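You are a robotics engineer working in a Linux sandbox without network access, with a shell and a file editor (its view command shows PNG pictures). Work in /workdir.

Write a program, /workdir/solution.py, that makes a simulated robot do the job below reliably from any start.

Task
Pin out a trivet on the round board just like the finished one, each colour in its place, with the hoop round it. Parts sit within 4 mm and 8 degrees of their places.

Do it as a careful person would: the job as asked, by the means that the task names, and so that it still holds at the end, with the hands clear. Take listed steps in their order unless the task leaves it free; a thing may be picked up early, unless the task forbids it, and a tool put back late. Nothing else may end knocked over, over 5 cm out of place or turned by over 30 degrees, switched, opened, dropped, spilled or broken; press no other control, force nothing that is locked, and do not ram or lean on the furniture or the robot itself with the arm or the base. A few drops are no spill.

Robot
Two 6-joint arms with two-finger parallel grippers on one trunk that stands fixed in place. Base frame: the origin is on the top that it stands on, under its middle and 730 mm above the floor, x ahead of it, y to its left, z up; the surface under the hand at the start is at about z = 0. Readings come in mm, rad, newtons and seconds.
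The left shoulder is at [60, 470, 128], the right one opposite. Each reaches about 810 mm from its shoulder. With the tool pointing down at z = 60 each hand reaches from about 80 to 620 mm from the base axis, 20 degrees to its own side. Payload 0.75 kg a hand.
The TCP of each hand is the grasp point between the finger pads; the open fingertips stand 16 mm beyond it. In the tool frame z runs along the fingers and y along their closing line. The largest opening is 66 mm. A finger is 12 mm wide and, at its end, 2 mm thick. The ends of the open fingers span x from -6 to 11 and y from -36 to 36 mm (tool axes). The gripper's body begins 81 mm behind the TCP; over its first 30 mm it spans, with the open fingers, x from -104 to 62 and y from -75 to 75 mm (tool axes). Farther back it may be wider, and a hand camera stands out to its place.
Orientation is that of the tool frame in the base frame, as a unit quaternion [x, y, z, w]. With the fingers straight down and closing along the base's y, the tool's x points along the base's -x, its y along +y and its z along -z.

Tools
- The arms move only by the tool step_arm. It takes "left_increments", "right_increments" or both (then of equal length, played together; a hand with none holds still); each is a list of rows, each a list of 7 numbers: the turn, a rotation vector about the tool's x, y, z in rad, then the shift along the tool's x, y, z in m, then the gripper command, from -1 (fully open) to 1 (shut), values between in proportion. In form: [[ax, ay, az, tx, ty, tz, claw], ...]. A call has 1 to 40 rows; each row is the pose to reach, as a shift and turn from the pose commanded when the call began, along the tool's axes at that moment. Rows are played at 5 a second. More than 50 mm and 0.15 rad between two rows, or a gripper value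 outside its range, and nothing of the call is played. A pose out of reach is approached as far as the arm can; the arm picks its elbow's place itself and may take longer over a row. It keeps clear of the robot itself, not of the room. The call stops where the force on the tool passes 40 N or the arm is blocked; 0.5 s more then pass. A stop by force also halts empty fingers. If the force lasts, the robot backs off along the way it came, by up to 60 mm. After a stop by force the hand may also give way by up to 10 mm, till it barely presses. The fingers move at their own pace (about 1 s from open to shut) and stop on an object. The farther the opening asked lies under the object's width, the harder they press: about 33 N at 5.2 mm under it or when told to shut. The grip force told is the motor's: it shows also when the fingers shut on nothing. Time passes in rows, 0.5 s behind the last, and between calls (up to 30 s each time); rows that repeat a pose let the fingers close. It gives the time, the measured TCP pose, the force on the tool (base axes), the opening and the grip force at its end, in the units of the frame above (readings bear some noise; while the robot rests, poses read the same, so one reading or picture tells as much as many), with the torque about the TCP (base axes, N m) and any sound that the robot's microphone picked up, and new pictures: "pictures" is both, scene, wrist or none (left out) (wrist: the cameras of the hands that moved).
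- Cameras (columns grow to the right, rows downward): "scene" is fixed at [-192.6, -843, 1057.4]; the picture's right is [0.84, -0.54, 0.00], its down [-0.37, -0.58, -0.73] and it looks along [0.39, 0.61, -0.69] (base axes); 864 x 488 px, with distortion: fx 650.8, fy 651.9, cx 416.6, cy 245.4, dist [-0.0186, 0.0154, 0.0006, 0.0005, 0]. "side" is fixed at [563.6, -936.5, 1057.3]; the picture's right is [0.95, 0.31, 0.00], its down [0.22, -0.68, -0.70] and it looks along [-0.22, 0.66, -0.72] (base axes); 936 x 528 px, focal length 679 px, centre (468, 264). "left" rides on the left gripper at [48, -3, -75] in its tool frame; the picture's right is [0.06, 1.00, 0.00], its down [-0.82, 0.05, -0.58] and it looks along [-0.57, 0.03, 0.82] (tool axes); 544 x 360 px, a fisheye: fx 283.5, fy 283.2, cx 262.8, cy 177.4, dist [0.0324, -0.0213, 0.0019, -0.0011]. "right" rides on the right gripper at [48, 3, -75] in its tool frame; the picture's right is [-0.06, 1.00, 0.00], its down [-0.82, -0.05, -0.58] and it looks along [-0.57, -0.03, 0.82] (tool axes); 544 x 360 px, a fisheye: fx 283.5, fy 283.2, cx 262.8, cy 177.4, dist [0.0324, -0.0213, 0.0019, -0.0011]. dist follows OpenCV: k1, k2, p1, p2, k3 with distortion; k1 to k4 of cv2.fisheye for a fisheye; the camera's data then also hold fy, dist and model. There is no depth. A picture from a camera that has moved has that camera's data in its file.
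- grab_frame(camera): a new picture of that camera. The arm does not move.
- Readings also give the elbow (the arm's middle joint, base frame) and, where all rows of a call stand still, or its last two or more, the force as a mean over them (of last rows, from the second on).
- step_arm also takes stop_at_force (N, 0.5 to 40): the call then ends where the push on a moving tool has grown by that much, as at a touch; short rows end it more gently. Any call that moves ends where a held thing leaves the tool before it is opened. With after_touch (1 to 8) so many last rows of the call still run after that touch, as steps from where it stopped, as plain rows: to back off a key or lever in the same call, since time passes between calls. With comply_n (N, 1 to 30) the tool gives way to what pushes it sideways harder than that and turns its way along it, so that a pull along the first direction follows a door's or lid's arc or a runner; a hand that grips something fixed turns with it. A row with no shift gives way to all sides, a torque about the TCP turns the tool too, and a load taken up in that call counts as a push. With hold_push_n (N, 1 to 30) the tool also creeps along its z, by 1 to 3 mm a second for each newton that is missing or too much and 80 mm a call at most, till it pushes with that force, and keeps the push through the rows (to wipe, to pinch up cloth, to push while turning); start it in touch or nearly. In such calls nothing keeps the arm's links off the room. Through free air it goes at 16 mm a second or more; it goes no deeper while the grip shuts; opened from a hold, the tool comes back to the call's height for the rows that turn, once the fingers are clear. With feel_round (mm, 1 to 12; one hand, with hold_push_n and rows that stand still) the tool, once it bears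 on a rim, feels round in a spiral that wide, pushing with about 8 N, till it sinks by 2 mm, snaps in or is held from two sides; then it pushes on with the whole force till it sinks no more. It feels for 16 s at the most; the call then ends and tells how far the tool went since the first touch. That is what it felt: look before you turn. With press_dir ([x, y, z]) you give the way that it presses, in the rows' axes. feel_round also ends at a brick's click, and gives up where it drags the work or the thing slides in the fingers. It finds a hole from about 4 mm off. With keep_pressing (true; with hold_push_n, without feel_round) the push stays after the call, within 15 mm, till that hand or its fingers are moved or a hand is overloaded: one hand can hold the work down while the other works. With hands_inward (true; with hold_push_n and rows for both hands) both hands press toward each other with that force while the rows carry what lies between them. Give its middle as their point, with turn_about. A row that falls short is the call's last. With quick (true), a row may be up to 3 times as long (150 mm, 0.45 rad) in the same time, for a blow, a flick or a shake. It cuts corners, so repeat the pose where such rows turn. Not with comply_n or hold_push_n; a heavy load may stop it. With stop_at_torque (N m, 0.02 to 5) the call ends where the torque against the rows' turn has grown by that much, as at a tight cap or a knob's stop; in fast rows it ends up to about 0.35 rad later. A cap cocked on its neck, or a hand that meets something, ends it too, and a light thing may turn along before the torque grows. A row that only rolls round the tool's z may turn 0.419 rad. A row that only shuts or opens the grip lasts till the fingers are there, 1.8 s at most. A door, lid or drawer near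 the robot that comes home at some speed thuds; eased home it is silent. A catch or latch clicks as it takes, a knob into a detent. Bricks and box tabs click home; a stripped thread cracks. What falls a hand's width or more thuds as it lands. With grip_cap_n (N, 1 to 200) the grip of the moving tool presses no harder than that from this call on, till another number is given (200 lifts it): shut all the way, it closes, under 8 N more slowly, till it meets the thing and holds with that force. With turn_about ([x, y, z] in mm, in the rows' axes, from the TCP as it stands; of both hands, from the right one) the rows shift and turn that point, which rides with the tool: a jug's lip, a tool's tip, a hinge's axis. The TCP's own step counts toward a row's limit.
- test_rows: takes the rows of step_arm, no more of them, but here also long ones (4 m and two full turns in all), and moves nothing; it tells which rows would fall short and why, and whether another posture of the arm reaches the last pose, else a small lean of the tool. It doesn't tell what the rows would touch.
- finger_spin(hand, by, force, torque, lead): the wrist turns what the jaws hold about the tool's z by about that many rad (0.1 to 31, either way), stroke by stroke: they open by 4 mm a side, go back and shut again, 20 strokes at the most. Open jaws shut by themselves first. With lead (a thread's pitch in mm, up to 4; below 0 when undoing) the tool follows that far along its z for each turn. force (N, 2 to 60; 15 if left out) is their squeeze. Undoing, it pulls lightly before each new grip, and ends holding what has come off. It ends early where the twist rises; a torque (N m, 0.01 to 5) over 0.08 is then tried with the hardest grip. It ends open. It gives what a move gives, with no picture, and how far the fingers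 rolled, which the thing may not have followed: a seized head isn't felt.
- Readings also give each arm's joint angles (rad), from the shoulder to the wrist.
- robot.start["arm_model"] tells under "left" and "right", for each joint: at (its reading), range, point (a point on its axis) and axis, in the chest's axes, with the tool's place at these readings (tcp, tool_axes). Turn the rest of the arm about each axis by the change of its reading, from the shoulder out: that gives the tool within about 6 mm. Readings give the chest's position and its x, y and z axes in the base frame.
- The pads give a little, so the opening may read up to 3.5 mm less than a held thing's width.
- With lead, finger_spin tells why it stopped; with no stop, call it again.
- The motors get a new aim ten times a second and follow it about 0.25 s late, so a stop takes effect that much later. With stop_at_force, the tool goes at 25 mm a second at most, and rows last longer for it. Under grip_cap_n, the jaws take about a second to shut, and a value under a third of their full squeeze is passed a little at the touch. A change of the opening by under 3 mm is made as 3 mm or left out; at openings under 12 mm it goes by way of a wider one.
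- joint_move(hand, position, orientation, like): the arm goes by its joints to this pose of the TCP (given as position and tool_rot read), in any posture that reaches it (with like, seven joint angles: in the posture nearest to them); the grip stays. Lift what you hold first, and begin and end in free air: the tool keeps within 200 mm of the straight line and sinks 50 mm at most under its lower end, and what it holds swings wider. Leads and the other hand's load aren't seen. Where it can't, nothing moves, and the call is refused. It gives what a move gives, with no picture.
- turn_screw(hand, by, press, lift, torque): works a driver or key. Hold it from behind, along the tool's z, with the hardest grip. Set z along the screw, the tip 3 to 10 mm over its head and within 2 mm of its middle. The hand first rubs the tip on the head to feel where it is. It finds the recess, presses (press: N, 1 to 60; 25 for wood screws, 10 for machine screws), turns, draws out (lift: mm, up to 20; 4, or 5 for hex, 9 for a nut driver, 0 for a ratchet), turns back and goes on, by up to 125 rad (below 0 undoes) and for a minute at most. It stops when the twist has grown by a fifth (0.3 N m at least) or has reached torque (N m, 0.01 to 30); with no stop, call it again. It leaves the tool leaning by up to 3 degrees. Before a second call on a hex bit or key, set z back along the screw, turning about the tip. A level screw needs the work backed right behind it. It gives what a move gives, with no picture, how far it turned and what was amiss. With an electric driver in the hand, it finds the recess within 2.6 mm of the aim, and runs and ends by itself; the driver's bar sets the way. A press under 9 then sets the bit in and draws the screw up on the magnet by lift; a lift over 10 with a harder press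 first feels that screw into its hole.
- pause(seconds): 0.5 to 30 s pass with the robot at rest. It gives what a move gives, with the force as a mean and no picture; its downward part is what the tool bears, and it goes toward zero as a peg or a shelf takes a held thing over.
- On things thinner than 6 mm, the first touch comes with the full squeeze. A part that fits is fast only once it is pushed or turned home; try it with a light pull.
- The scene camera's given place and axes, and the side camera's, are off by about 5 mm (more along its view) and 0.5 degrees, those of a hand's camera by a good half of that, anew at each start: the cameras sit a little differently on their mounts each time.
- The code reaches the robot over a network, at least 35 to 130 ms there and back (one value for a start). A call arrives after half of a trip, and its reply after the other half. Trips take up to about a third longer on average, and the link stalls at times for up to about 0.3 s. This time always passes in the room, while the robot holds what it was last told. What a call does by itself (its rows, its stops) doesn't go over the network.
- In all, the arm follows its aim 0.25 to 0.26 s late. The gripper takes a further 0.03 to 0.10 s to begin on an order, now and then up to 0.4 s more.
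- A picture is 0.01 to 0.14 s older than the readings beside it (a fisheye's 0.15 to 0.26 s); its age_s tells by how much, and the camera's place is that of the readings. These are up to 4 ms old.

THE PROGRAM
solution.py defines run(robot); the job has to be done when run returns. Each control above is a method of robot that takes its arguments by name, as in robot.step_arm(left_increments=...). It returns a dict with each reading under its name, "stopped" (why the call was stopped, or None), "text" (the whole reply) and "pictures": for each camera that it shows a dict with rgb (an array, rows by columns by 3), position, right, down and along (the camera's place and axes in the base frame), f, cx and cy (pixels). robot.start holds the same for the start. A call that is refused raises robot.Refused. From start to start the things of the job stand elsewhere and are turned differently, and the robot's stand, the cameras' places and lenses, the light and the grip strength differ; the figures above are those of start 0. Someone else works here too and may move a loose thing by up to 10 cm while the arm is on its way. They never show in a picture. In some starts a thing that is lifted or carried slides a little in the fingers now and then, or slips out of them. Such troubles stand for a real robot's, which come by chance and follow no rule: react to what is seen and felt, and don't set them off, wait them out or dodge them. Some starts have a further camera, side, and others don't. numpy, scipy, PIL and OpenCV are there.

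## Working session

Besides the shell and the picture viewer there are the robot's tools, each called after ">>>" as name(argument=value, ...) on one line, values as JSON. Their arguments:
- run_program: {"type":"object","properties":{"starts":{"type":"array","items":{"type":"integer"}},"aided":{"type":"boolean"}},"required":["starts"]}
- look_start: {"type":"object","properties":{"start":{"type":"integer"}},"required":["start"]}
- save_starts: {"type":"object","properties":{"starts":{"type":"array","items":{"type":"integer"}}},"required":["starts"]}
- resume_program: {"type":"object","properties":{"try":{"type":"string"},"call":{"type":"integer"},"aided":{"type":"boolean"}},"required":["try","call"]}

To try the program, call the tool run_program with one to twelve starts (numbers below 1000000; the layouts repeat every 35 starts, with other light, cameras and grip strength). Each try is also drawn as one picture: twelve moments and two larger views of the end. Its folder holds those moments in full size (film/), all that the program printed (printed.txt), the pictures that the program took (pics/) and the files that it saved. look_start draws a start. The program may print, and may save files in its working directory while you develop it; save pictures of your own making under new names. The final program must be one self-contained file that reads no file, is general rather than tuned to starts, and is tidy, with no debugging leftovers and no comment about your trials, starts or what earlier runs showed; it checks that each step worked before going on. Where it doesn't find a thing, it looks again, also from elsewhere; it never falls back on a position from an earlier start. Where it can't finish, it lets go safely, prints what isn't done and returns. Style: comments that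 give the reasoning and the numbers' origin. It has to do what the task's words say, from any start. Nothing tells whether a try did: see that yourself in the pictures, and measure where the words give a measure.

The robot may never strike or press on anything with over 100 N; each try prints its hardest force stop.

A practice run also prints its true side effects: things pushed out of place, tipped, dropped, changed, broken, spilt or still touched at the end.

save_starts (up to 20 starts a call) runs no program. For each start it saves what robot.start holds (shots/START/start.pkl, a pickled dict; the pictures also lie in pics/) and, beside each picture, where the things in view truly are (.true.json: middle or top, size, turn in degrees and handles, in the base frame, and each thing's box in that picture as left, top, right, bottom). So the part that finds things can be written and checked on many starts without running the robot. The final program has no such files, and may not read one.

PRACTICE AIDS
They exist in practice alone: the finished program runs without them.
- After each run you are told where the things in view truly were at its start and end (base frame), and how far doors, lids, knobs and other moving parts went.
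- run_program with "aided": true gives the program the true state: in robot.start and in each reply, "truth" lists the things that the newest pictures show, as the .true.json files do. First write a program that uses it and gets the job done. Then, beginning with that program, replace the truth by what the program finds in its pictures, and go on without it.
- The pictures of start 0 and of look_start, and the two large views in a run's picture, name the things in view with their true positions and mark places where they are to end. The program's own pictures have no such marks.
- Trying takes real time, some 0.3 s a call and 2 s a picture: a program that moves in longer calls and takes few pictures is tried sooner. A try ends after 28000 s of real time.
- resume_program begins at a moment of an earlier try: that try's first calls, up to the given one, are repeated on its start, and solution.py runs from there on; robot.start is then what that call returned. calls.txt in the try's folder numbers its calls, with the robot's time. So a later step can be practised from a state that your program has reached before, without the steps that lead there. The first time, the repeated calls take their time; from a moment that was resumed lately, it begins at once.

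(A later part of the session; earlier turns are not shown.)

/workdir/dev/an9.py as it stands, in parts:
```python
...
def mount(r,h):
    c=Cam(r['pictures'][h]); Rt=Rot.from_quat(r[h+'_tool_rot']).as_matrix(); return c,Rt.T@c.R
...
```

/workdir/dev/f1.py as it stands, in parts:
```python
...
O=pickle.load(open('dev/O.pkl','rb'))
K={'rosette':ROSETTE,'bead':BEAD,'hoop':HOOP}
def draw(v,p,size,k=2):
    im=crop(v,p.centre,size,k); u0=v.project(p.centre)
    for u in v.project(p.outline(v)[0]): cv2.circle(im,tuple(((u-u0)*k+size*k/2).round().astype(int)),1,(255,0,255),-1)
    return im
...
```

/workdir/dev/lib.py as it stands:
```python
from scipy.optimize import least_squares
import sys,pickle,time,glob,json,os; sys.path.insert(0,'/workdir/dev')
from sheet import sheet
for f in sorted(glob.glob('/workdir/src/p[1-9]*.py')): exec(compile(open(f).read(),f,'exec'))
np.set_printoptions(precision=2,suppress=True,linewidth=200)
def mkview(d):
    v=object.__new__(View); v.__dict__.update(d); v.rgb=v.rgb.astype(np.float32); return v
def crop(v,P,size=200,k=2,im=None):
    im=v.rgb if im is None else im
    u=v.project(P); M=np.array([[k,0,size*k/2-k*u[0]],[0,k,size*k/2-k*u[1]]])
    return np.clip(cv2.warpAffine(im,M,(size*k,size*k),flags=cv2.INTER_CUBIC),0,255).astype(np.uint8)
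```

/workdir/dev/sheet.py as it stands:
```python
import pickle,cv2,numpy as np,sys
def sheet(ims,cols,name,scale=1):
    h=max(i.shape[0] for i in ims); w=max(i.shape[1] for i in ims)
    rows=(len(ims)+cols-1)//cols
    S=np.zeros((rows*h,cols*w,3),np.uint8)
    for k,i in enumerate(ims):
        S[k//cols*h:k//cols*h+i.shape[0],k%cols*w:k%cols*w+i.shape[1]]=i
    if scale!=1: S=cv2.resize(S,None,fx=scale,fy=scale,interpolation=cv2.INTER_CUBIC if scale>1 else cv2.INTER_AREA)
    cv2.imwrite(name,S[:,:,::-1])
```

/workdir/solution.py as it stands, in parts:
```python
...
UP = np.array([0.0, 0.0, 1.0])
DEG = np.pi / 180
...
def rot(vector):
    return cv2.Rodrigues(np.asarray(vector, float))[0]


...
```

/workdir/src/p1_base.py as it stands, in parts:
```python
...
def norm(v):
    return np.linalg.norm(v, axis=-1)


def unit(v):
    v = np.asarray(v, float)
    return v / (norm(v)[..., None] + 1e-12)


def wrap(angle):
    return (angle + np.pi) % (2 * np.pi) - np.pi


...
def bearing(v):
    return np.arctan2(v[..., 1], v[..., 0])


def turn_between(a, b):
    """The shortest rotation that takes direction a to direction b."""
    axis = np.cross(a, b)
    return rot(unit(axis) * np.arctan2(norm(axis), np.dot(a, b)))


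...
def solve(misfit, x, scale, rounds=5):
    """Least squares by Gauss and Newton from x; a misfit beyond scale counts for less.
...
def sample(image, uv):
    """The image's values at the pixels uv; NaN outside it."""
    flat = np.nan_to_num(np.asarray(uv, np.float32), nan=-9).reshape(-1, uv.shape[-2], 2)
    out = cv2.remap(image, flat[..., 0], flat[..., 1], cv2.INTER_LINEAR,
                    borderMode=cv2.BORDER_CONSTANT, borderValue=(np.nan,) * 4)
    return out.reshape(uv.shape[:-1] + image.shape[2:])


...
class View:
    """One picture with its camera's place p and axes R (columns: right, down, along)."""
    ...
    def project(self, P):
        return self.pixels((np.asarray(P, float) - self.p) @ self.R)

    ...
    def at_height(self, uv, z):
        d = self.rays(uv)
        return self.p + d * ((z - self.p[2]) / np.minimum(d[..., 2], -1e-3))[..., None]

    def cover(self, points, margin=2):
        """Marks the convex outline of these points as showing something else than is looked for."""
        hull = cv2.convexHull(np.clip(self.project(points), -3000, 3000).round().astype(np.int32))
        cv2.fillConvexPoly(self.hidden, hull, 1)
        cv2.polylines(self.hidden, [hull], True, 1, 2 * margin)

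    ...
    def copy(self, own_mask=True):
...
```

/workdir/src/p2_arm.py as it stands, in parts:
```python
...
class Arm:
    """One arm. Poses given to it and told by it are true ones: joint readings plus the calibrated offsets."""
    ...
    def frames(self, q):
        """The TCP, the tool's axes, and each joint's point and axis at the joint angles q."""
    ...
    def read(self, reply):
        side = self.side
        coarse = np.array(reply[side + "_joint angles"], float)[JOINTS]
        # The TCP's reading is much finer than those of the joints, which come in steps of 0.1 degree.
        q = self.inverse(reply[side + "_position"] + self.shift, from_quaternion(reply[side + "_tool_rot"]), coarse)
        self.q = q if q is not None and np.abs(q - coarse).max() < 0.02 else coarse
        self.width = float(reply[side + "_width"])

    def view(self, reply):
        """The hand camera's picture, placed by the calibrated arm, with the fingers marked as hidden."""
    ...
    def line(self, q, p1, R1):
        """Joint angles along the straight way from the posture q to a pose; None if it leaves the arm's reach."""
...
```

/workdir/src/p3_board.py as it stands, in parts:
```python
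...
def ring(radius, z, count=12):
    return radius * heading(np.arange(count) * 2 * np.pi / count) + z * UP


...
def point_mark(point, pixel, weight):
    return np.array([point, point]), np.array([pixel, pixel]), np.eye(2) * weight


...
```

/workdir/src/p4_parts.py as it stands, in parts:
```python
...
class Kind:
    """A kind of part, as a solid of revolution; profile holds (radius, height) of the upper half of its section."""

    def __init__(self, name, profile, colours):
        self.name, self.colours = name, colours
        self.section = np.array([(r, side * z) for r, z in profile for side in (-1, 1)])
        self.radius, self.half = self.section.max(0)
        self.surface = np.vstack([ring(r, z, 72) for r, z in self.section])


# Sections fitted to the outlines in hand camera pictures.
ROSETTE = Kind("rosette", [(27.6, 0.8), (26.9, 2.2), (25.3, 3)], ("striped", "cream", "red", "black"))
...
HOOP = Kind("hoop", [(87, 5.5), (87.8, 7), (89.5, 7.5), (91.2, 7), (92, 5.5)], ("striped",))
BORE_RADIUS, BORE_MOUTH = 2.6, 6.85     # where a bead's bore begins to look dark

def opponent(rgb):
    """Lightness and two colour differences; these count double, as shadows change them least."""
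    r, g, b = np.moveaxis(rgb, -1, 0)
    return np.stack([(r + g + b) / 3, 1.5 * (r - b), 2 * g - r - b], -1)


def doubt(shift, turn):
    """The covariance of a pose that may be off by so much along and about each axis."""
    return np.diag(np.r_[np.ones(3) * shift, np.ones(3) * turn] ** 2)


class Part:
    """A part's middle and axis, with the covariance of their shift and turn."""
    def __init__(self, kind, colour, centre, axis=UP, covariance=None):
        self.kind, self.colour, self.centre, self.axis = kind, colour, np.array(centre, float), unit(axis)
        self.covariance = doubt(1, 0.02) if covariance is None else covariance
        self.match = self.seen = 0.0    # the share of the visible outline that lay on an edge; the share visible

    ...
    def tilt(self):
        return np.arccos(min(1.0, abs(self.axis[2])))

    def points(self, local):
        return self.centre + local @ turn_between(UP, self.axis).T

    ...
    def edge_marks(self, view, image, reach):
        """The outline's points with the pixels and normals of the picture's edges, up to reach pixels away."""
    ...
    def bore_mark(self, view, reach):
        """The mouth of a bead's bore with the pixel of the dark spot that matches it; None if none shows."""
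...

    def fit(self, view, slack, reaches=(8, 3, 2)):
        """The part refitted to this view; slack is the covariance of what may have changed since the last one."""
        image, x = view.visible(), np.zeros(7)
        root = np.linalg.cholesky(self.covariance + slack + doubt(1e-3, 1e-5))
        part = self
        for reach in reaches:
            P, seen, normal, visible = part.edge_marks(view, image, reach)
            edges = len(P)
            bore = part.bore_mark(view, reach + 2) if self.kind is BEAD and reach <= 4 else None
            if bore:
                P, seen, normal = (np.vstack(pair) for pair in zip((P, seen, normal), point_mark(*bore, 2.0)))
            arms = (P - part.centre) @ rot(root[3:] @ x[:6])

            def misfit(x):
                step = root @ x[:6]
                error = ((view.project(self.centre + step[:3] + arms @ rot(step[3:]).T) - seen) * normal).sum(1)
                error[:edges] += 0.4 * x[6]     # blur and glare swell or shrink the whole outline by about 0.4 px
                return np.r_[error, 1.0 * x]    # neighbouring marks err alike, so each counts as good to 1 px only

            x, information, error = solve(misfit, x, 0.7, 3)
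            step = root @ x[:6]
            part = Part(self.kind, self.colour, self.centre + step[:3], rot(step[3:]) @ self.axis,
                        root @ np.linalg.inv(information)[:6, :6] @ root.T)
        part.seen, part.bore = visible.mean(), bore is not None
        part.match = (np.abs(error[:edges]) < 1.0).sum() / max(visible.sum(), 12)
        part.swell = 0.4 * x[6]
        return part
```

View /workdir/dev/a.png

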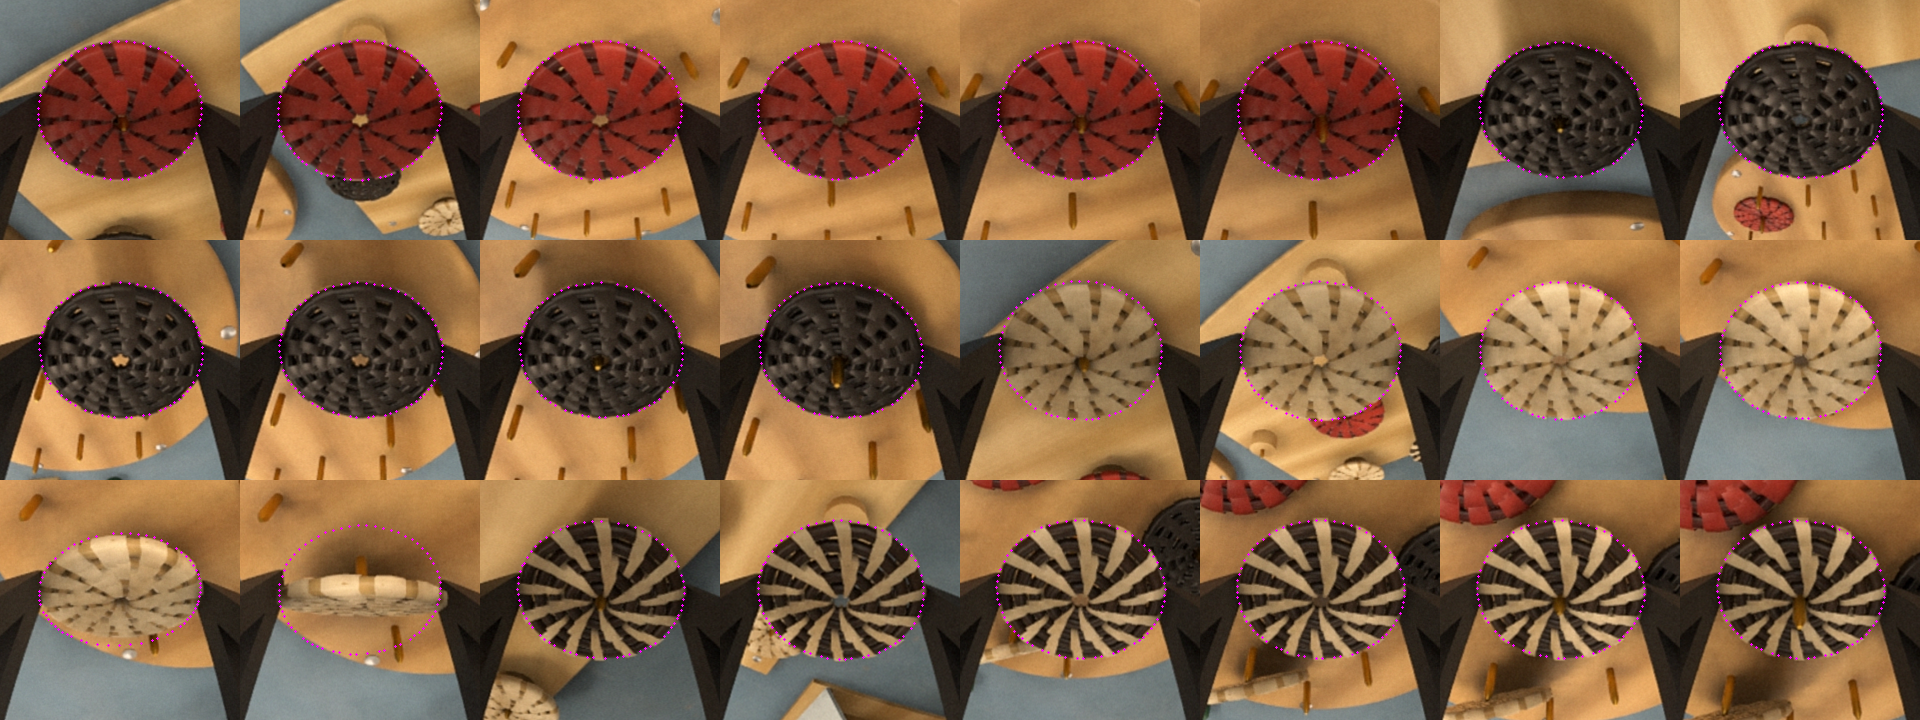

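```bash
cd /workdir; python - <<'E'
s=open('src/p4_parts.py').read()
s=s.replace('''    def __init__(self, name, profile, colours):
        self.name, self.colours = name, colours
''','''    def __init__(self, name, roughness, profile):
        self.name, self.roughness = name, roughness
''')
a=s.index("# Sections fitted"); b=s.index("BORE_RADIUS, BORE_MOUTH")
s=s[:a]+'''# Sections fitted to the outlines in hand camera pictures; the weave makes the outline ripple by the roughness.
ROSETTE = Kind("rosette", 0.35, [(27.6, 0.8), (26.9, 2.2), (25.3, 3)])
BEAD = Kind("bead", 0.1, [(9.5, 0), (9.5, 2), (9.4, 3.5), (9.05, 4.9), (8.3, 6.1), (7.3, 7.1), (6, 7.5)])
HOOP = Kind("hoop", 0.2, [(87, 5.5), (87.8, 7), (89.5, 7.5), (91.2, 7), (92, 5.5)])
'''+s[b:]
a=s.index("    def fit(self, view, slack")
s=s[:a]+'''    def fit(self, view, slack, reaches=(8, 3, 2), swell=None):
        """The part refitted to this view; slack is the covariance of what may have changed since the last one.

        Blur, glare and the weave swell the outline by some pixels; swell gives them where they are known.
        """
        image, x = view.visible(), np.zeros(7)
        root = np.linalg.cholesky(self.covariance + slack + doubt(1e-3, 1e-5))
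        rough = np.hypot(0.45, self.kind.roughness * view.f[0] / norm(self.centre - view.p))
        swell, rough = (0.0, rough) if swell is None else (swell, 0.25)
        part = self
        for reach in reaches:
            P, seen, normal, visible = part.edge_marks(view, image, reach)
            edges = len(P)
            bore = part.bore_mark(view, reach + 2) if self.kind is BEAD and reach <= 4 else None
            if bore:
                P, seen, normal = (np.vstack(pair) for pair in zip((P, seen, normal), point_mark(*bore, 2.0)))
            arms = (P - part.centre) @ rot(root[3:] @ x[:6])

            def misfit(x):
                step = root @ x[:6]
                error = ((view.project(self.centre + step[:3] + arms @ rot(step[3:]).T) - seen) * normal).sum(1)
                error[:edges] += swell + rough * x[6]
                return np.r_[error, x]      # neighbouring marks err alike, so each counts as good to 1 px only

            x, information, error = solve(misfit, x, 0.7, 3)
            step = root @ x[:6]
            part = Part(self.kind, self.colour, self.centre + step[:3], rot(step[3:]) @ self.axis,
                        root @ np.linalg.inv(information)[:6, :6] @ root.T)
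        part.seen, part.swell = visible.mean(), swell + rough * x[6]
        part.match = min(1.0, np.exp(-0.5 * (error[:edges] / (0.3 + 0.6 * rough)) ** 2).sum() / max(visible.sum(), 12))
        # A bead that faces the camera has to show its bore.
        if self.kind is BEAD and abs(part.axis @ unit(view.p - part.centre)) > 0.65:
            part.match *= 1.0 if bore and norm(error[edges:edges + 2]) < 2.5 else 0.6
        return part

    def colour_seen(self, view):
        """The name of the colour that this view shows in the part's place; None if no part has that colour."""
        facing = unit(view.p - self.centre)
        if self.kind is BEAD:
            P = self.centre + np.vstack([ring(r, 0) for r in (4.5, 6, 7.5)]) @ turn_between(UP, facing).T
        else:
            P = self.points(np.vstack([ring(r, np.sign(self.axis @ facing) * 3, 30) for r in (8, 13, 17, 20, 23)]))
        rgb = sample(view.visible(0.4), view.project(P))
        rgb = rgb[np.isfinite(rgb[:, 0])]
        if len(rgb) < len(P) / 3:
            return None
        # Each picture has an exposure of its own, so lightness is taken against the picture's bright parts.
        dark, light = np.percentile(rgb.mean(1), [25, 80]) / np.percentile(view.rgb[::4, ::4].mean(2), 85)
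        r, g, b = np.median(rgb, 0) + 10
        self.stats = (dark, light, (g - r) / (g + r), (g - b) / (g + b))
        if self.kind is BEAD:
            if g > 1.22 * r and g > 1.1 * b:
                return "green"
            return "cream" if light > 0.55 and 0.97 * b < r < 1.45 * b else None
        if r > 1.6 * g:
            return "red"
        if light < 0.5:
            return "black"
        return None if r < b else "striped" if light > 1.6 * dark else "cream"


def on_table(P):
    """Whether places lie on the robot's table; the next table has hoops and bands that are no part of the job."""
    return (P[..., 0] > -90) & (P[..., 0] < 740) & (np.abs(P[..., 1]) < 570)


def spot_discs(view, kind, height):
    """(score, part) for the discs of this kind's size that differ from all that is round them."""
    image = np.log(view.visible(0.9) + 25)
    uv = np.stack(np.meshgrid(*[np.arange(0.0, n, 2) for n in image.shape[1::-1]]), -1)
    centres = view.at_height(uv, height)
    sight = unit(centres - view.p)
    # A bead looks round from all sides; a rosette is taken to lie flat.
    u = unit(np.cross(sight, UP + 1e-3) if kind is BEAD else np.cross(sight, UP) + 1e-9)
    w = np.cross(u, sight if kind is BEAD else UP)
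    du, dw = ((view.project(centres + e) - uv)[..., None, :] * kind.radius for e in (u, w))
    circle = ring(1, 0, 16)
    offsets = du * circle[:, :1] + dw * circle[:, 1:2]
    inside = sample(image, (uv[..., None, :] + 0.68 * offsets).reshape(len(uv), -1, 2)).reshape(*uv.shape[:2], 16, 3)
    wider = 1.1 + 2.2 / norm(offsets)[..., None] + 1.5 / kind.radius
    outside = sample(image, (uv[..., None, :] + wider * offsets).reshape(len(uv), -1, 2)).reshape(inside.shape)
    shown = np.isfinite(inside[..., 0] + outside[..., 0])
    mean = np.nansum(inside * shown[..., None], 2) / np.maximum(shown.sum(2), 1)[..., None]
    contrast = np.sort(norm(opponent(outside - mean[:, :, None])), -1)[..., 1:5].mean(-1)
    usable = (shown.sum(2) >= 11) & (sight[..., 2] < -0.55) & on_table(centres) & (norm(dw[..., 0, :]) > 3)
    score = cv2.GaussianBlur(np.nan_to_num(contrast * usable).astype(np.float32), (0, 0), 0.7)
    found = []
    while score.max() > 0.12 and len(found) < 30:
        best = np.unravel_index(score.argmax(), score.shape)
        found.append((float(score[best]), Part(kind, None, centres[best], UP, doubt([3, 3, 8], 0.03))))
        score[norm(centres - centres[best]) < 1.5 * kind.radius] = 0
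    return found
'''
s=s.replace("        self.match = self.seen = 0.0 ","        self.swell = self.match = self.seen = 0.0 ")
open('src/p4_parts.py','w').write(s)
E
cat > dev/f5.py <<'E'
exec(open('dev/f1.py').read().split("if __name__")[0])
kind=K[sys.argv[1]]; H={'bead':8,'rosette':20}[kind.name]; T=[];F=[]; ims=[]
for k,o in O.items():
    b=o['board']; tb=np.array([round((b[0][0]-280)/50)*50+280,40,18.])
    for v in o['V']:
        if v['tag'] not in('survey','cal'): continue
        c=mkview(v['view']); t0=time.time(); S=spot_discs(c,kind,H); dt=time.time()-t0
        tr=[(x['name'],b[0]+rot([0,0,b[1]])@(np.array(x['centre'])-tb)) for x in o['T0']+v['all'] if kind.name in x['name']]
        for s,p in S:
            q=p.fit(c,doubt(0,0),(6,3,2)); col=q.colour_seen(c)
            n,d=min(((n,norm((t-q.centre)[:2])) for n,t in tr),key=lambda a:a[1])
            row=(k,v['tag'],n.split()[0],col,s,q.match,q.seen,norm(c.p-q.centre),d,getattr(q,'stats',(0,)*4),q.centre)
            (T if d<15 else F).append(row)
            if d>=15 and col and q.match>.45: ims.append(draw(c,q,80 if kind is BEAD else 160,2 if kind is BEAD else 1)); print('FALSE',k,col,f'{s:.2f} {q.match:.2f} {q.seen:.2f}',q.centre,np.array(row[9]))
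print(dt,len(T),len(F))
for n in sorted({r[2] for r in T}):
    R=[r for r in T if r[2]==n]; A=np.array([(r[4],r[5],*r[9]) for r in R])
    print(n,len(R),'wrong',[(r[3],round(r[7]),round(r[6],2)) for r in R if r[3]!=n]); print(np.percentile(A,[0,5,50,95,100],axis=0))
if ims: sheet(ims[:60],12,'dev/a.png')
E
python dev/f5.py bead | tail -50; cp dev/a.png dev/b.png; python dev/f5.py rosette | tail -60
```

```text
FALSE start20 cream 0.38 0.73 0.79 [ 469.03 -239.11    5.34] [ 0.28  0.67 -0.01  0.05]
FALSE start20 green 0.50 0.80 0.75 [503.47 -48.07   6.99] [0.47 0.57 0.2  0.17]
FALSE start20 green 0.49 0.69 1.00 [496.76 -66.31   6.63] [0.37 0.52 0.19 0.16]
FALSE start20 green 0.34 0.45 1.00 [172.   -38.04  16.98] [0.32 0.61 0.21 0.09]
FALSE start20 cream 0.48 0.53 1.00 [514.73  29.87   5.87] [ 0.35  0.64 -0.1   0.03]
FALSE start20 green 0.27 0.61 1.00 [102.9    1.34  12.98] [0.37 0.6  0.16 0.08]
FALSE start20 cream 0.44 0.53 1.00 [ 685.73 -165.99    6.6 ] [ 1.05  1.17 -0.03  0.07]
FALSE start7 green 0.45 0.74 1.00 [512.27  76.4    7.68] [0.34 0.45 0.17 0.16]
FALSE start7 cream 0.41 0.51 1.00 [493.26 120.44   8.54] [ 0.34  0.69 -0.04  0.09]
FALSE start7 cream 0.42 0.81 0.85 [ 368.54 -184.78    8.8 ] [ 0.62  1.1  -0.05  0.07]
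FALSE start7 cream 0.36 0.60 1.00 [ 380.67 -180.33    5.43] [ 0.46  0.96 -0.03  0.07]
FALSE start7 green 0.45 0.77 1.00 [523.6   58.99   9.12] [0.37 0.45 0.19 0.19]
FALSE start7 cream 0.42 0.91 1.00 [550.96 170.05   9.15] [ 0.91  1.05 -0.04  0.08]
FALSE start7 green 0.46 0.49 1.00 [492.25  67.36  10.26] [0.25 0.43 0.19 0.18]
FALSE start7 cream 0.45 0.67 1.00 [672.62 126.22   4.99] [0.35 0.68 0.07 0.13]
FALSE start7 green 0.41 0.60 1.00 [666.76 116.7    9.73] [0.41 0.55 0.15 0.14]
FALSE start7 cream 0.39 0.50 1.00 [-26.93  74.86   4.75] [ 0.73  1.    0.   -0.01]
FALSE start7 cream 0.38 0.55 1.00 [554.27 140.56  15.44] [ 0.35  0.73 -0.06  0.1 ]
FALSE start7 cream 0.58 0.47 1.00 [249.2   42.47   6.97] [ 0.03  1.08 -0.08  0.09]
FALSE start7 green 0.44 0.83 1.00 [482.39  88.08   6.97] [0.22 0.41 0.17 0.18]
FALSE start7 cream 0.44 0.68 1.00 [ 377.35 -181.2     7.63] [ 0.35  1.   -0.05  0.05]
FALSE start7 cream 0.39 0.72 1.00 [ 361.11 -194.27    9.22] [ 0.43  0.95 -0.04  0.07]
FALSE start7 green 0.33 0.87 1.00 [480.61  73.54  17.92] [0.21 0.42 0.17 0.18]
FALSE start7 cream 0.30 0.54 1.00 [480.78  59.42   9.19] [ 0.37  0.57 -0.01  0.02]
FALSE start7 cream 0.37 0.58 1.00 [186.57  -8.08   0.18] [ 0.44  0.81 -0.04  0.06]
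FALSE start7 cream 0.29 0.50 1.00 [173.44  11.27   5.23] [ 0.72  0.8   0.01 -0.  ]
FALSE start7 cream 0.39 0.64 1.00 [532.94 -64.27   7.48] [ 0.4   0.59 -0.09  0.09]
FALSE start7 cream 0.37 0.74 1.00 [396.44  47.51   7.12] [ 0.6   0.67 -0.07  0.07]
FALSE start7 cream 0.34 0.46 0.78 [ 345.61 -285.7    -1.23] [ 0.34  0.67 -0.01 -0.02]
FALSE start7 cream 0.31 0.59 1.00 [ 430.42 -162.83    7.42] [ 0.37  0.66 -0.02 -0.  ]
FALSE start7 cream 0.41 0.47 1.00 [ 343.9  -288.15    6.64] [ 0.19  0.57 -0.01  0.05]
FALSE start7 cream 0.37 0.52 1.00 [ 392.71 -326.65    4.48] [ 0.35  0.65 -0.01  0.09]
FALSE start7 cream 0.27 0.49 0.89 [ 426.62 -158.15    5.51] [0.27 0.6  0.03 0.02]
FALSE start7 cream 0.45 0.62 1.00 [507.11  47.27   4.19] [ 0.39  0.61 -0.05  0.08]
FALSE start7 cream 0.44 0.56 1.00 [528.05  73.5   11.92] [ 0.47  0.59 -0.06  0.08]
FALSE start7 cream 0.43 0.46 1.00 [507.28 178.8    7.43] [0.52 0.6  0.02 0.04]
FALSE start7 cream 0.43 0.57 1.00 [390.96  77.18  11.51] [0.67 0.87 0.01 0.02]
0.2009439468383789 207 3599
cream 94 wrong [(None, 217, np.float64(0.86)), (None, 213, np.float64(1.0)), (None, 163, np.float64(0.78)), (None, 409, np.float64(1.0))]
[[ 0.2   0.1   0.4   0.84 -0.11 -0.05]
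 [ 0.27  0.3   0.64  1.07 -0.04  0.  ]
 [ 0.45  0.94  1.1   1.32 -0.01  0.03]
 [ 0.61  0.99  1.37  1.48  0.    0.08]
 [ 0.67  1.    1.62  1.64  0.06  0.16]]
green 113 wrong [(None, 193, np.float64(1.0)), (None, 189, np.float64(0.9)), (None, 203, np.float64(1.0)), (None, 224, np.float64(1.0)), (None, 179, np.float64(0.65)), (None, 200, np.float64(0.81)), (None, 220, np.float64(1.0)), (None, 182, np.float64(1.0))]
[[ 0.23  0.08  0.27  0.53  0.06 -0.09]
 [ 0.32  0.2   0.32  0.6   0.1   0.02]
 [ 0.52  0.96  0.44  0.7   0.19  0.14]
 [ 0.68  1.    0.65  0.85  0.22  0.2 ]
 [ 0.73  1.    0.87  1.07  0.23  0.22]]
FALSE start7 black 0.40 0.76 1.00 [332.54 138.27  26.27] [ 0.29  0.42 -0.02  0.06]
FALSE start7 cream 0.32 0.77 1.00 [429.62 103.76  18.24] [ 0.61  0.68 -0.08  0.15]
FALSE start7 black 0.32 0.50 1.00 [311.64 155.96  17.31] [ 0.32  0.46 -0.11  0.17]
FALSE start7 cream 0.31 0.59 1.00 [460.85 -14.92  19.32] [ 0.63  0.67 -0.07  0.13]
FALSE start7 cream 0.30 0.47 1.00 [241.68 130.55  27.61] [ 0.57  0.7  -0.02  0.01]
FALSE start7 striped 0.28 0.79 1.00 [499.84  31.95  21.7 ] [ 0.36  0.6  -0.01  0.02]
FALSE start7 cream 0.24 0.61 1.00 [445.43  21.12  21.73] [ 0.64  0.68 -0.09  0.17]
FALSE start7 cream 0.30 0.45 1.00 [  7.53 -39.27  18.83] [ 1.01  1.18 -0.03  0.04]
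FALSE start7 striped 0.29 0.54 0.68 [211.69 -72.63  21.02] [ 0.52  1.14 -0.01  0.04]
FALSE start7 red 1.10 0.49 0.82 [526.4   56.15  15.69] [ 0.32  0.44 -0.4   0.09]
FALSE start7 black 0.44 0.57 1.00 [504.08  48.75  19.25] [0.37 0.48 0.06 0.07]
FALSE start7 striped 0.29 0.54 0.69 [405.18 215.22  26.64] [ 0.49  0.85 -0.08  0.02]
FALSE start7 cream 0.42 0.54 1.00 [429.97 255.39   0.77] [ 0.81  0.96 -0.08  0.13]
FALSE start7 cream 0.37 0.67 1.00 [ 203.14 -330.04   15.06] [ 1.03  1.31 -0.04  0.14]
FALSE start7 cream 0.33 0.49 1.00 [-27.52   9.26  10.14] [ 0.44  0.66 -0.02 -0.  ]
FALSE start7 cream 0.32 0.47 1.00 [ 203.13 -111.7    20.23] [ 1.13  1.34 -0.01  0.11]
FALSE start7 red 0.98 0.72 1.00 [516.93  49.57  17.22] [ 0.36  0.43 -0.43  0.1 ]
FALSE start7 red 0.58 0.58 1.00 [643.2  -50.83  33.25] [ 0.39  0.46 -0.44  0.1 ]
FALSE start7 red 0.58 0.69 1.00 [ 710.24 -108.19   16.11] [ 0.33  0.39 -0.44  0.08]
FALSE start7 cream 0.58 0.48 1.00 [597.49 169.88  -3.62] [ 0.63  0.74 -0.14  0.22]
FALSE start7 cream 0.57 0.64 1.00 [ 667.5  -110.21   24.59] [ 0.39  0.51 -0.13  0.13]
FALSE start7 striped 0.48 0.51 1.00 [620.65 -79.78  28.42] [ 0.51  0.98 -0.08  0.13]
FALSE start7 striped 0.46 0.52 1.00 [623.62  72.6   18.27] [0.45 0.89 0.04 0.15]
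FALSE start7 cream 0.44 0.58 1.00 [ 695.6  -139.53   27.72] [ 0.39  0.61 -0.06  0.09]
FALSE start7 red 0.64 0.71 1.00 [556.62  23.74  16.84] [ 0.41  0.47 -0.41  0.08]
FALSE start7 red 0.61 0.76 1.00 [518.19  48.43  29.12] [ 0.35  0.44 -0.42  0.09]
FALSE start7 cream 0.52 0.48 1.00 [311.27 -61.29   7.02] [ 0.88  0.97 -0.13  0.22]
FALSE start7 black 0.44 0.64 1.00 [510.99   5.46  25.94] [ 0.17  0.5  -0.    0.09]
FALSE start7 cream 0.57 0.59 0.53 [374.34  59.87  18.96] [ 0.82  0.88 -0.13  0.21]
FALSE start7 cream 0.40 0.95 1.00 [437.76 244.01   1.6 ] [ 0.89  1.   -0.07  0.12]
FALSE start7 black 0.29 0.68 1.00 [495.96  64.96  24.98] [ 0.3   0.49 -0.1   0.04]
FALSE start7 cream 0.62 0.47 0.64 [357.76 -37.11   6.37] [ 0.69  0.82 -0.13  0.24]
FALSE start7 cream 0.43 0.80 0.92 [413.62 317.13   9.31] [ 0.47  0.68 -0.08  0.15]
FALSE start7 cream 0.43 0.57 1.00 [439.21 249.34   5.48] [ 0.83  1.   -0.07  0.13]
FALSE start7 cream 0.39 0.55 1.00 [ 200.99 -103.82   18.89] [ 1.07  1.31 -0.02  0.12]
0.188218355178833 132 2734
black 58 wrong [(None, 306, np.float64(1.0)), ('striped', 297, np.float64(1.0))]
[[ 0.36  0.31  0.17  0.23 -0.06 -0.02]
 [ 0.52  0.82  0.18  0.24 -0.06 -0.01]
 [ 0.81  0.93  0.26  0.32 -0.03  0.04]
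 [ 0.93  0.98  0.35  0.49 -0.02  0.05]
 [ 0.98  0.99  0.45  0.72 -0.01  0.06]]
cream 14 wrong []
[[ 0.2   0.21  0.78  0.99 -0.08  0.08]
 [ 0.24  0.52  0.8   0.99 -0.08  0.09]
 [ 0.38  0.89  0.96  1.12 -0.05  0.11]
 [ 0.46  0.94  1.06  1.17 -0.02  0.13]
 [ 0.5   0.94  1.07  1.18 -0.01  0.13]]
red 54 wrong [('cream', 437, np.float64(0.62)), ('cream', 343, np.float64(1.0)), ('cream', 458, np.float64(1.0)), ('cream', 416, np.float64(0.6)), ('cream', 334, np.float64(1.0)), ('cream', 535, np.float64(1.0))]
[[ 0.3   0.46  0.35  0.44 -0.45 -0.01]
 [ 0.42  0.88  0.39  0.46 -0.44  0.01]
 [ 0.97  0.95  0.49  0.6  -0.39  0.07]
 [ 1.07  0.98  0.66  0.79 -0.2   0.1 ]
 [ 1.09  0.99  0.77  1.02 -0.12  0.1 ]]
striped 6 wrong [('cream', 540, np.float64(0.54)), ('cream', 553, np.float64(0.6))]
[[ 0.41  0.67  0.33  0.73 -0.07  0.07]
 [ 0.42  0.67  0.34  0.77 -0.07  0.07]
 [ 0.46  0.8   0.45  0.91 -0.05  0.1 ]
 [ 0.48  0.84  0.57  0.98 -0.04  0.12]
 [ 0.48  0.84  0.59  0.98 -0.04  0.12]]
```

```bash
cd /workdir; python - <<'E'
s=open('src/p4_parts.py').read()
a=s.index("def spot_discs")
s=s[:a]+'''def spot_discs(view, kind, height):
    """(score, part) for the discs of this kind's size that are greener, paler, redder or darker than all round them."""
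    r, g, b = np.moveaxis(np.log(view.visible(0.7) + 20), -1, 0)
    pale = np.minimum(np.minimum(r, g), b)
    image = np.dstack([1.5 * (g - np.maximum(r, b)), pale] if kind is BEAD else [r - g, 2 * pale, -np.maximum(r, b)])
    uv = np.stack(np.meshgrid(*[np.arange(0.0, n, 2) for n in image.shape[1::-1]]), -1)
    centres = view.at_height(uv, height)
    sight = unit(centres - view.p)
    # A bead looks round from all sides; a rosette is taken to lie flat.
    u = unit(np.cross(sight, UP + 1e-6))
    du, dw = (view.project(centres + e) - uv for e in (u, np.cross(u, sight if kind is BEAD else UP)))
    circle = ring(kind.radius, 0, 16)
    offsets = du[:, :, None] * circle[:, :1] + dw[:, :, None] * circle[:, 1:2]

    def round_each(scale):
        return sample(image, (uv[:, :, None] + scale * offsets).reshape(len(uv), -1, 2)).reshape(*offsets.shape[:3], -1)

    inside = np.sort(round_each(0.7), 2)
    outside = -np.sort(-round_each(1.1 + 1.5 / kind.radius + 2 / norm(offsets)[..., None]), 2)
    level = inside[:, :, 2:7].mean(2)
    if kind is ROSETTE:
        level[..., 2] = inside[:, :, 4:12, 2].mean(2)       # only half of the striped one is dark
    contrast = (level - outside[:, :, 1:3].mean(2)).max(-1)
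    usable = np.isfinite(outside[:, :, 10, 0]) & (sight[..., 2] < -0.6) & on_table(centres) & (norm(dw) > 0.55)
    score = cv2.GaussianBlur(np.nan_to_num(contrast * usable).clip(0).astype(np.float32), (0, 0), 0.6)
    found = []
    while score.max() > 0.08 and len(found) < 16:
        best = np.unravel_index(score.argmax(), score.shape)
        near = norm(centres - centres[best]) < 1.5 * kind.radius
        weight = np.maximum(score - 0.5 * score[best], 0) * near
        middle = np.tensordot(weight, centres, 2) / weight.sum()
        found.append((float(score[best]), Part(kind, None, middle, UP, doubt([3, 3, 8], 0.03))))
        score[near] = 0
    return found
'''
open('src/p4_parts.py','w').write(s)
s=open('dev/f5.py').read()
s=s.replace("c=mkview(v['view']); t0","""c=mkview(v['view']); c.hidden=c.hidden.copy()
        x=[x for x in o['T0'] if 'finished' in x['name']][0]; P=np.array([[a*125,bb*98,z] for a in(-1,1) for bb in(-1,1) for z in(0,228*(bb>0))])@rot([0,0,x['yaw']*DEG]).T+np.array(x['centre'])*[1,1,0]
        P=b[0]+(P-tb)@rot([0,0,b[1]]).T; c.cover(np.concatenate([P*t+Q*(1-t) for Q in P for t in(0,.25,.5,.75)]))
        t0""")
s=s.replace("            q=p.fit(c,doubt(0,0),(6,3,2)); col","            q=p.fit(c,doubt(0,0),(4,2)); col")
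s=s.replace("        for s,p in S:","""        for n,t in {n+str(t.round(-1)):(n,t) for n,t in tr}.values():
            if norm(t-c.p)<420 and unit(t-c.p)[2]<-.65 and t[2]<40 and np.isfinite(sample(c.visible(),c.project(t+ring(kind.radius+4,0)))).all() and not any(norm((p.centre-t)[:2])<15 for s,p in S) and any(x['name']==n and norm(b[0]+rot([0,0,b[1]])@(np.array(x['centre'])-tb)-t)<3 for x in v['all']): print('MISS',k,n,t,round(norm(t-c.p))); ims.append(crop(c,t,80 if kind is BEAD else 160,2 if kind is BEAD else 1))
        for s,p in S:""")
open('dev/f5.py','w').write(s)
E
python dev/f5.py bead | tail -40; cp dev/a.png dev/b.png; python dev/f5.py rosette | tail -50
```

```text
MISS start109 cream bead [ 189.41 -134.48   18.  ] 202
0.15871787071228027 175 7
cream 90 wrong []
[[ 0.1   0.56  0.66  1.07 -0.03  0.  ]
 [ 0.13  0.59  0.83  1.18 -0.03  0.01]
 [ 0.28  0.95  1.19  1.35 -0.01  0.03]
 [ 0.44  0.99  1.43  1.5   0.    0.06]
 [ 0.57  1.    1.62  1.64  0.01  0.08]]
green 85 wrong []
[[0.09 0.34 0.31 0.56 0.13 0.09]
 [0.24 0.46 0.32 0.63 0.17 0.11]
 [0.38 0.97 0.45 0.7  0.2  0.14]
 [0.5  1.   0.63 0.78 0.21 0.21]
 [0.54 1.   0.71 0.87 0.23 0.22]]
FALSE start109 cream 0.12 0.77 0.64 [ 203.55 -122.27   17.84] [ 1.08  1.26 -0.05  0.11]
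FALSE start17 cream 0.08 0.47 0.56 [444.96 198.11  13.49] [ 0.85  1.04 -0.09  0.15]
MISS start17 striped rosette [450.5  343.96  25.  ] 389
MISS start20 black rosette [311.28 208.14  25.  ] 388
FALSE start20 cream 0.19 0.46 0.62 [ 214.21 -122.32   16.25] [ 1.05  1.14 -0.06  0.13]
FALSE start20 cream 0.12 0.77 0.64 [ 208.2  -125.     17.67] [ 1.08  1.16 -0.06  0.14]
MISS start20 striped rosette [401.48 339.32  25.  ] 375
MISS start7 black rosette [320.61 205.09  25.  ] 385
FALSE start7 cream 0.28 0.46 0.72 [ 46.61 -10.79  24.39] [ 1.35  1.51 -0.03  0.05]
FALSE start7 cream 0.25 0.53 0.81 [ 48.59 -18.35  18.98] [ 1.31  1.33 -0.    0.  ]
FALSE start7 striped 0.08 0.46 1.00 [231.09 215.85  20.67] [ 0.43  0.73 -0.11  0.18]
MISS start7 striped rosette [411.12 335.38  25.  ] 373
0.1600630283355713 93 202
black 41 wrong [(None, 302, np.float64(1.0)), ('striped', 336, np.float64(0.74)), ('striped', 292, np.float64(1.0))]
[[ 0.12  0.26  0.17  0.23 -0.07 -0.02]
 [ 0.3   0.33  0.18  0.23 -0.06 -0.01]
 [ 0.69  0.91  0.25  0.32 -0.03  0.04]
 [ 0.86  0.96  0.33  0.51 -0.02  0.06]
 [ 0.92  0.96  0.43  0.73 -0.01  0.08]]
cream 21 wrong []
[[ 0.23  0.61  0.77  0.97 -0.08  0.08]
 [ 0.32  0.75  0.83  0.97 -0.07  0.08]
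 [ 0.4   0.87  0.96  1.14 -0.05  0.11]
 [ 0.57  0.94  1.02  1.19 -0.04  0.13]
 [ 0.58  0.95  1.05  1.2  -0.03  0.13]]
red 29 wrong []
[[ 0.13  0.22  0.35  0.44 -0.45  0.01]
 [ 0.13  0.41  0.37  0.46 -0.45  0.03]
 [ 0.56  0.94  0.46  0.57 -0.4   0.08]
 [ 0.59  0.97  0.52  0.62 -0.35  0.1 ]
 [ 0.6   0.97  0.54  0.64 -0.31  0.1 ]]
striped 2 wrong []
[[ 0.1   0.31  0.34  0.92 -0.06  0.01]
 [ 0.11  0.34  0.34  0.92 -0.05  0.01]
 [ 0.14  0.58  0.38  0.94 -0.04  0.04]
 [ 0.17  0.83  0.42  0.95 -0.02  0.08]
 [ 0.18  0.85  0.42  0.95 -0.02  0.08]]
```

```bash
cd /workdir; sed -i 's/inside\[:, :, 4:12, 2\]/inside[:, :, 8:14, 2]/' src/p4_parts.py; python dev/f5.py rosette | grep -v '^ \[\|^\[\['; cat > dev/f6.py <<'E'
exec(open('dev/f1.py').read().split("if __name__")[0])
ims=[]
for k,o in O.items():
    b=o['board']; tb=np.array([round((b[0][0]-280)/50)*50+280,40,18.]); x=[x for x in o['T0'] if 'finished' in x['name']][0]
    c0=b[0]+rot([0,0,b[1]])@(np.array(x['centre'])-tb); yaw=x['yaw']*DEG+b[1]+np.pi/2; T=rot([0,0,yaw]); print(k,x['centre'],x['size'],x['yaw'])
    V=[mkview(v['view']) for v in o['V'] if v['tag']=='stand']; best=None
    for lean in(50,55,60,65):
      for dz in(-15,0):
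        p=Part(HOOP,'',c0+T@[-25,0,dz],T@[-np.sin(lean*DEG),0,np.cos(lean*DEG)],doubt(15,.1)).fit(V[-1],doubt(0,0),(25,12,6,3,2))
        if best is None or p.match>best.match: best=p
    for v in V:
        p=best.fit(v,doubt(3,.02),(8,3,2)); print('   ',T.T@(p.centre-c0*[1,1,0]),f'lean {p.tilt()/DEG:.1f} yaw {wrap(bearing(-p.axis)-yaw)/DEG:.1f} {p.match:.2f}')
    up=unit(np.cross(np.cross(p.axis,UP),p.axis)); left=np.cross(p.axis,up)
    a,l=np.meshgrid(np.arange(170,-150,-.8),np.arange(150,-150,-.8),indexing='ij')
    im=np.nan_to_num(sample(v.rgb,v.project(p.centre-p.axis*7.5+a[...,None]*up+l[...,None]*left))).astype(np.uint8)
    for t in range(-140,170,20): cv2.line(im,(0,int((170-t)/.8)),(8 if t else 30,int((170-t)/.8)),(255,0,255)); cv2.line(im,(int((150-t)/.8),0),(int((150-t)/.8),8 if t else 30),(255,0,255))
    ims.append(im)
    for v in [mkview(v['view']) for v in o['V'] if v['tag']=='survey'][1:2]:
        a,l=np.meshgrid(np.arange(170,-150,-.8),np.arange(150,-150,-.8),indexing='ij')
        im=np.nan_to_num(sample(v.rgb,v.project(c0*[1,1,0]+a[...,None]*T[:,0]+l[...,None]*T[:,1]))).astype(np.uint8)
        for t in range(-140,170,20): cv2.line(im,(0,int((170-t)/.8)),(8 if t else 30,int((170-t)/.8)),(255,0,255)); cv2.line(im,(int((150-t)/.8),0),(int((150-t)/.8),8 if t else 30),(255,0,255))
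        ims.append(im)
sheet(ims,4,'dev/a.png')
E
python dev/f6.py
```

```text
FALSE start109 cream 0.09 0.62 0.67 [ 202.92 -117.19   16.17] [ 0.98  1.26 -0.05  0.1 ]
MISS start20 black rosette [311.28 208.14  25.  ] 388
FALSE start20 cream 0.09 0.57 0.69 [ 209.45 -121.45   17.12] [ 0.96  1.15 -0.06  0.14]
MISS start20 striped rosette [401.48 339.32  25.  ] 375
MISS start7 black rosette [320.61 205.09  25.  ] 385
FALSE start7 cream 0.28 0.46 0.72 [ 46.61 -10.79  24.39] [ 1.35  1.51 -0.03  0.05]
FALSE start7 black 0.23 0.55 0.89 [328.12 188.3   17.6 ] [ 0.29  0.5  -0.07  0.14]
FALSE start7 cream 0.25 0.53 0.81 [ 48.63 -18.44  18.95] [ 1.31  1.33 -0.    0.  ]
FALSE start7 striped 0.26 0.47 1.00 [19.04 -2.84 24.91] [ 0.28  0.53 -0.04  0.05]
MISS start7 striped rosette [411.12 335.38  25.  ] 373
0.17541837692260742 92 721
black 40 wrong [(None, 302, np.float64(1.0)), ('striped', 292, np.float64(1.0))]
cream 20 wrong []
red 27 wrong []
striped 5 wrong []
start109 [534.0, 47.0, 114.0] [240.0, 185.0, 228.0] -78.0
    [-26.33  -0.05 105.74] lean 57.5 yaw -1.1 0.68
    [-26.65   1.18 106.22] lean 57.8 yaw 0.1 0.66
    [-25.48   0.34 106.  ] lean 57.5 yaw -0.0 0.68
start17 [572.0, -17.0, 114.0] [240.0, 185.0, 228.0] -107.0
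    [-25.85  -1.21 106.23] lean 58.0 yaw -0.8 0.70
    [-25.55  -0.82 105.34] lean 58.0 yaw -0.5 0.68
    [-27.66   1.63 106.35] lean 58.3 yaw 0.1 0.68
    [-26.08   2.13 106.27] lean 57.2 yaw 0.6 0.70
start20 [526.0, 14.0, 114.0] [240.0, 185.0, 228.0] -65.0
    [-53.27  22.1  117.92] lean 57.5 yaw 11.0 0.30
    [-47.07  19.67 108.97] lean 54.5 yaw 4.1 0.25
    [-52.4   17.84 124.79] lean 56.2 yaw 8.7 0.37
    [-42.4   19.17 116.4 ] lean 54.1 yaw 3.9 0.46
start7 [537.0, 71.0, 114.0] [240.0, 185.0, 228.0] -75.0
    [-25.63  -1.63 105.01] lean 57.0 yaw -0.3 0.67
    [-25.44   0.3  106.16] lean 57.6 yaw -0.3 0.65
    [-24.7   -0.33 106.32] lean 57.5 yaw 0.1 0.69
```

View /workdir/dev/a.png

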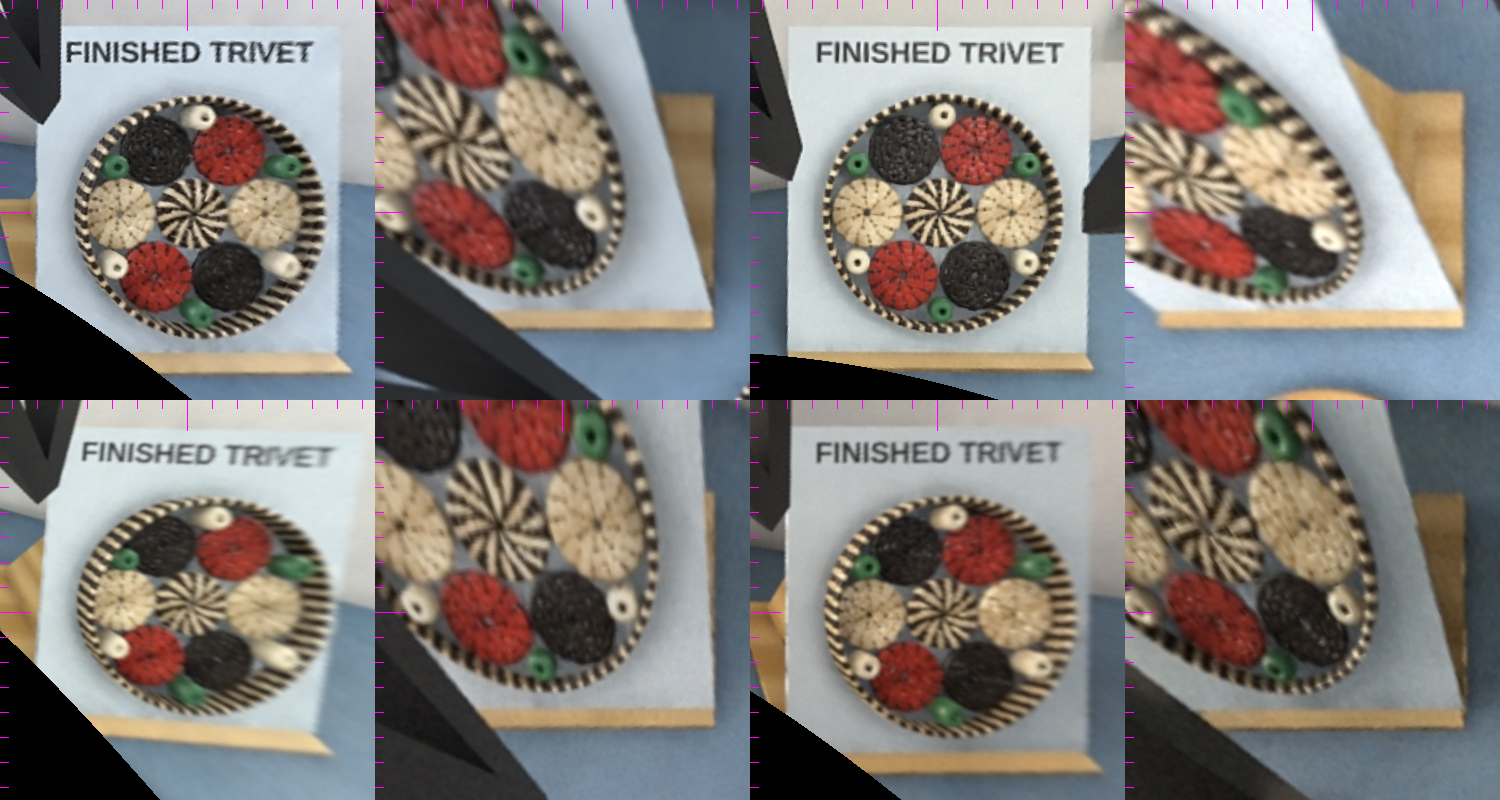

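```bash
cd /workdir; cat > dev/g1.py <<'E'
exec(open('dev/lib.py').read())
ims=[]
class R: pass
for s,cam,side in((0,'side','right'),(0,'scene','right'),(3,'side','right'),(5,'scene','right'),(8,'side','left'),(11,'scene','right')):
    r=R(); r.start=pickle.load(open(f'shots/{s}/start.pkl','rb')); a=Arm(r,side); v=View(r.start['pictures'][cam]); p,Rt,pts,_=a.frames(a.q)
    c=p+Rt@[0,0,-120]; k=3; im=crop(v,c,200,k,np.sqrt(v.rgb/255)*255); u0=v.project(c); px=lambda P:tuple(((v.project(P)-u0)*k+300).round().astype(int))
    B=np.array(list(itertools.product((-104,62),(-75,75),(-81,-111))))
    for i,j in itertools.combinations(range(8),2):
        if (B[i]!=B[j]).sum()==1: cv2.line(im,px(p+Rt@B[i]),px(p+Rt@B[j]),(255,0,255))
    cv2.circle(im,px(p+Rt@a.mount[0]),4,(0,255,0)); cv2.circle(im,px(p),4,(255,0,0))
    for q in pts: cv2.circle(im,px(q),5,(255,255,0))
    ims.append(im)
print(a.hand_length,a.reach,a.limits,a.points,a.axes,a.at)
sheet(ims,3,'dev/a.png')
ims=[]
for run in sorted(glob.glob('runs/008_*')):
    log,notes=pickle.load(open(run+'/log.pkl','rb'))
    ims+=[l[2]['pictures']['scene']['rgb'] for l in log if l[0]=='grab_frame' and 'scene' in l[2]['pictures']][:1]
sheet(ims,2,'dev/b.png')
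E
python dev/g1.py
```

```text
199.7282904347804 605.9089294017339 [[-3.05  3.05]
 [-1.82  1.22]
 [ 0.03  3.11]
 [-3.05  3.05]
 [-1.83  2.2 ]
 [-3.05  3.05]] [[  60.2 -470.1   79.9]
 [  60.2 -470.1  127.9]
 [ 164.  -269.4  334.1]
 [ 247.6 -107.8  417. ]
 [ 289.4  -26.9  458.5]
 [ 288.5  -28.4  353.7]] [[ 0.    0.    1.  ]
 [-0.89  0.46  0.  ]
 [-0.89  0.46  0.  ]
 [ 0.42  0.81  0.41]
 [-0.89  0.46  0.  ]
 [-0.01 -0.01 -1.  ]] [1.09 0.64 0.51 0.   2.01 1.09]
```

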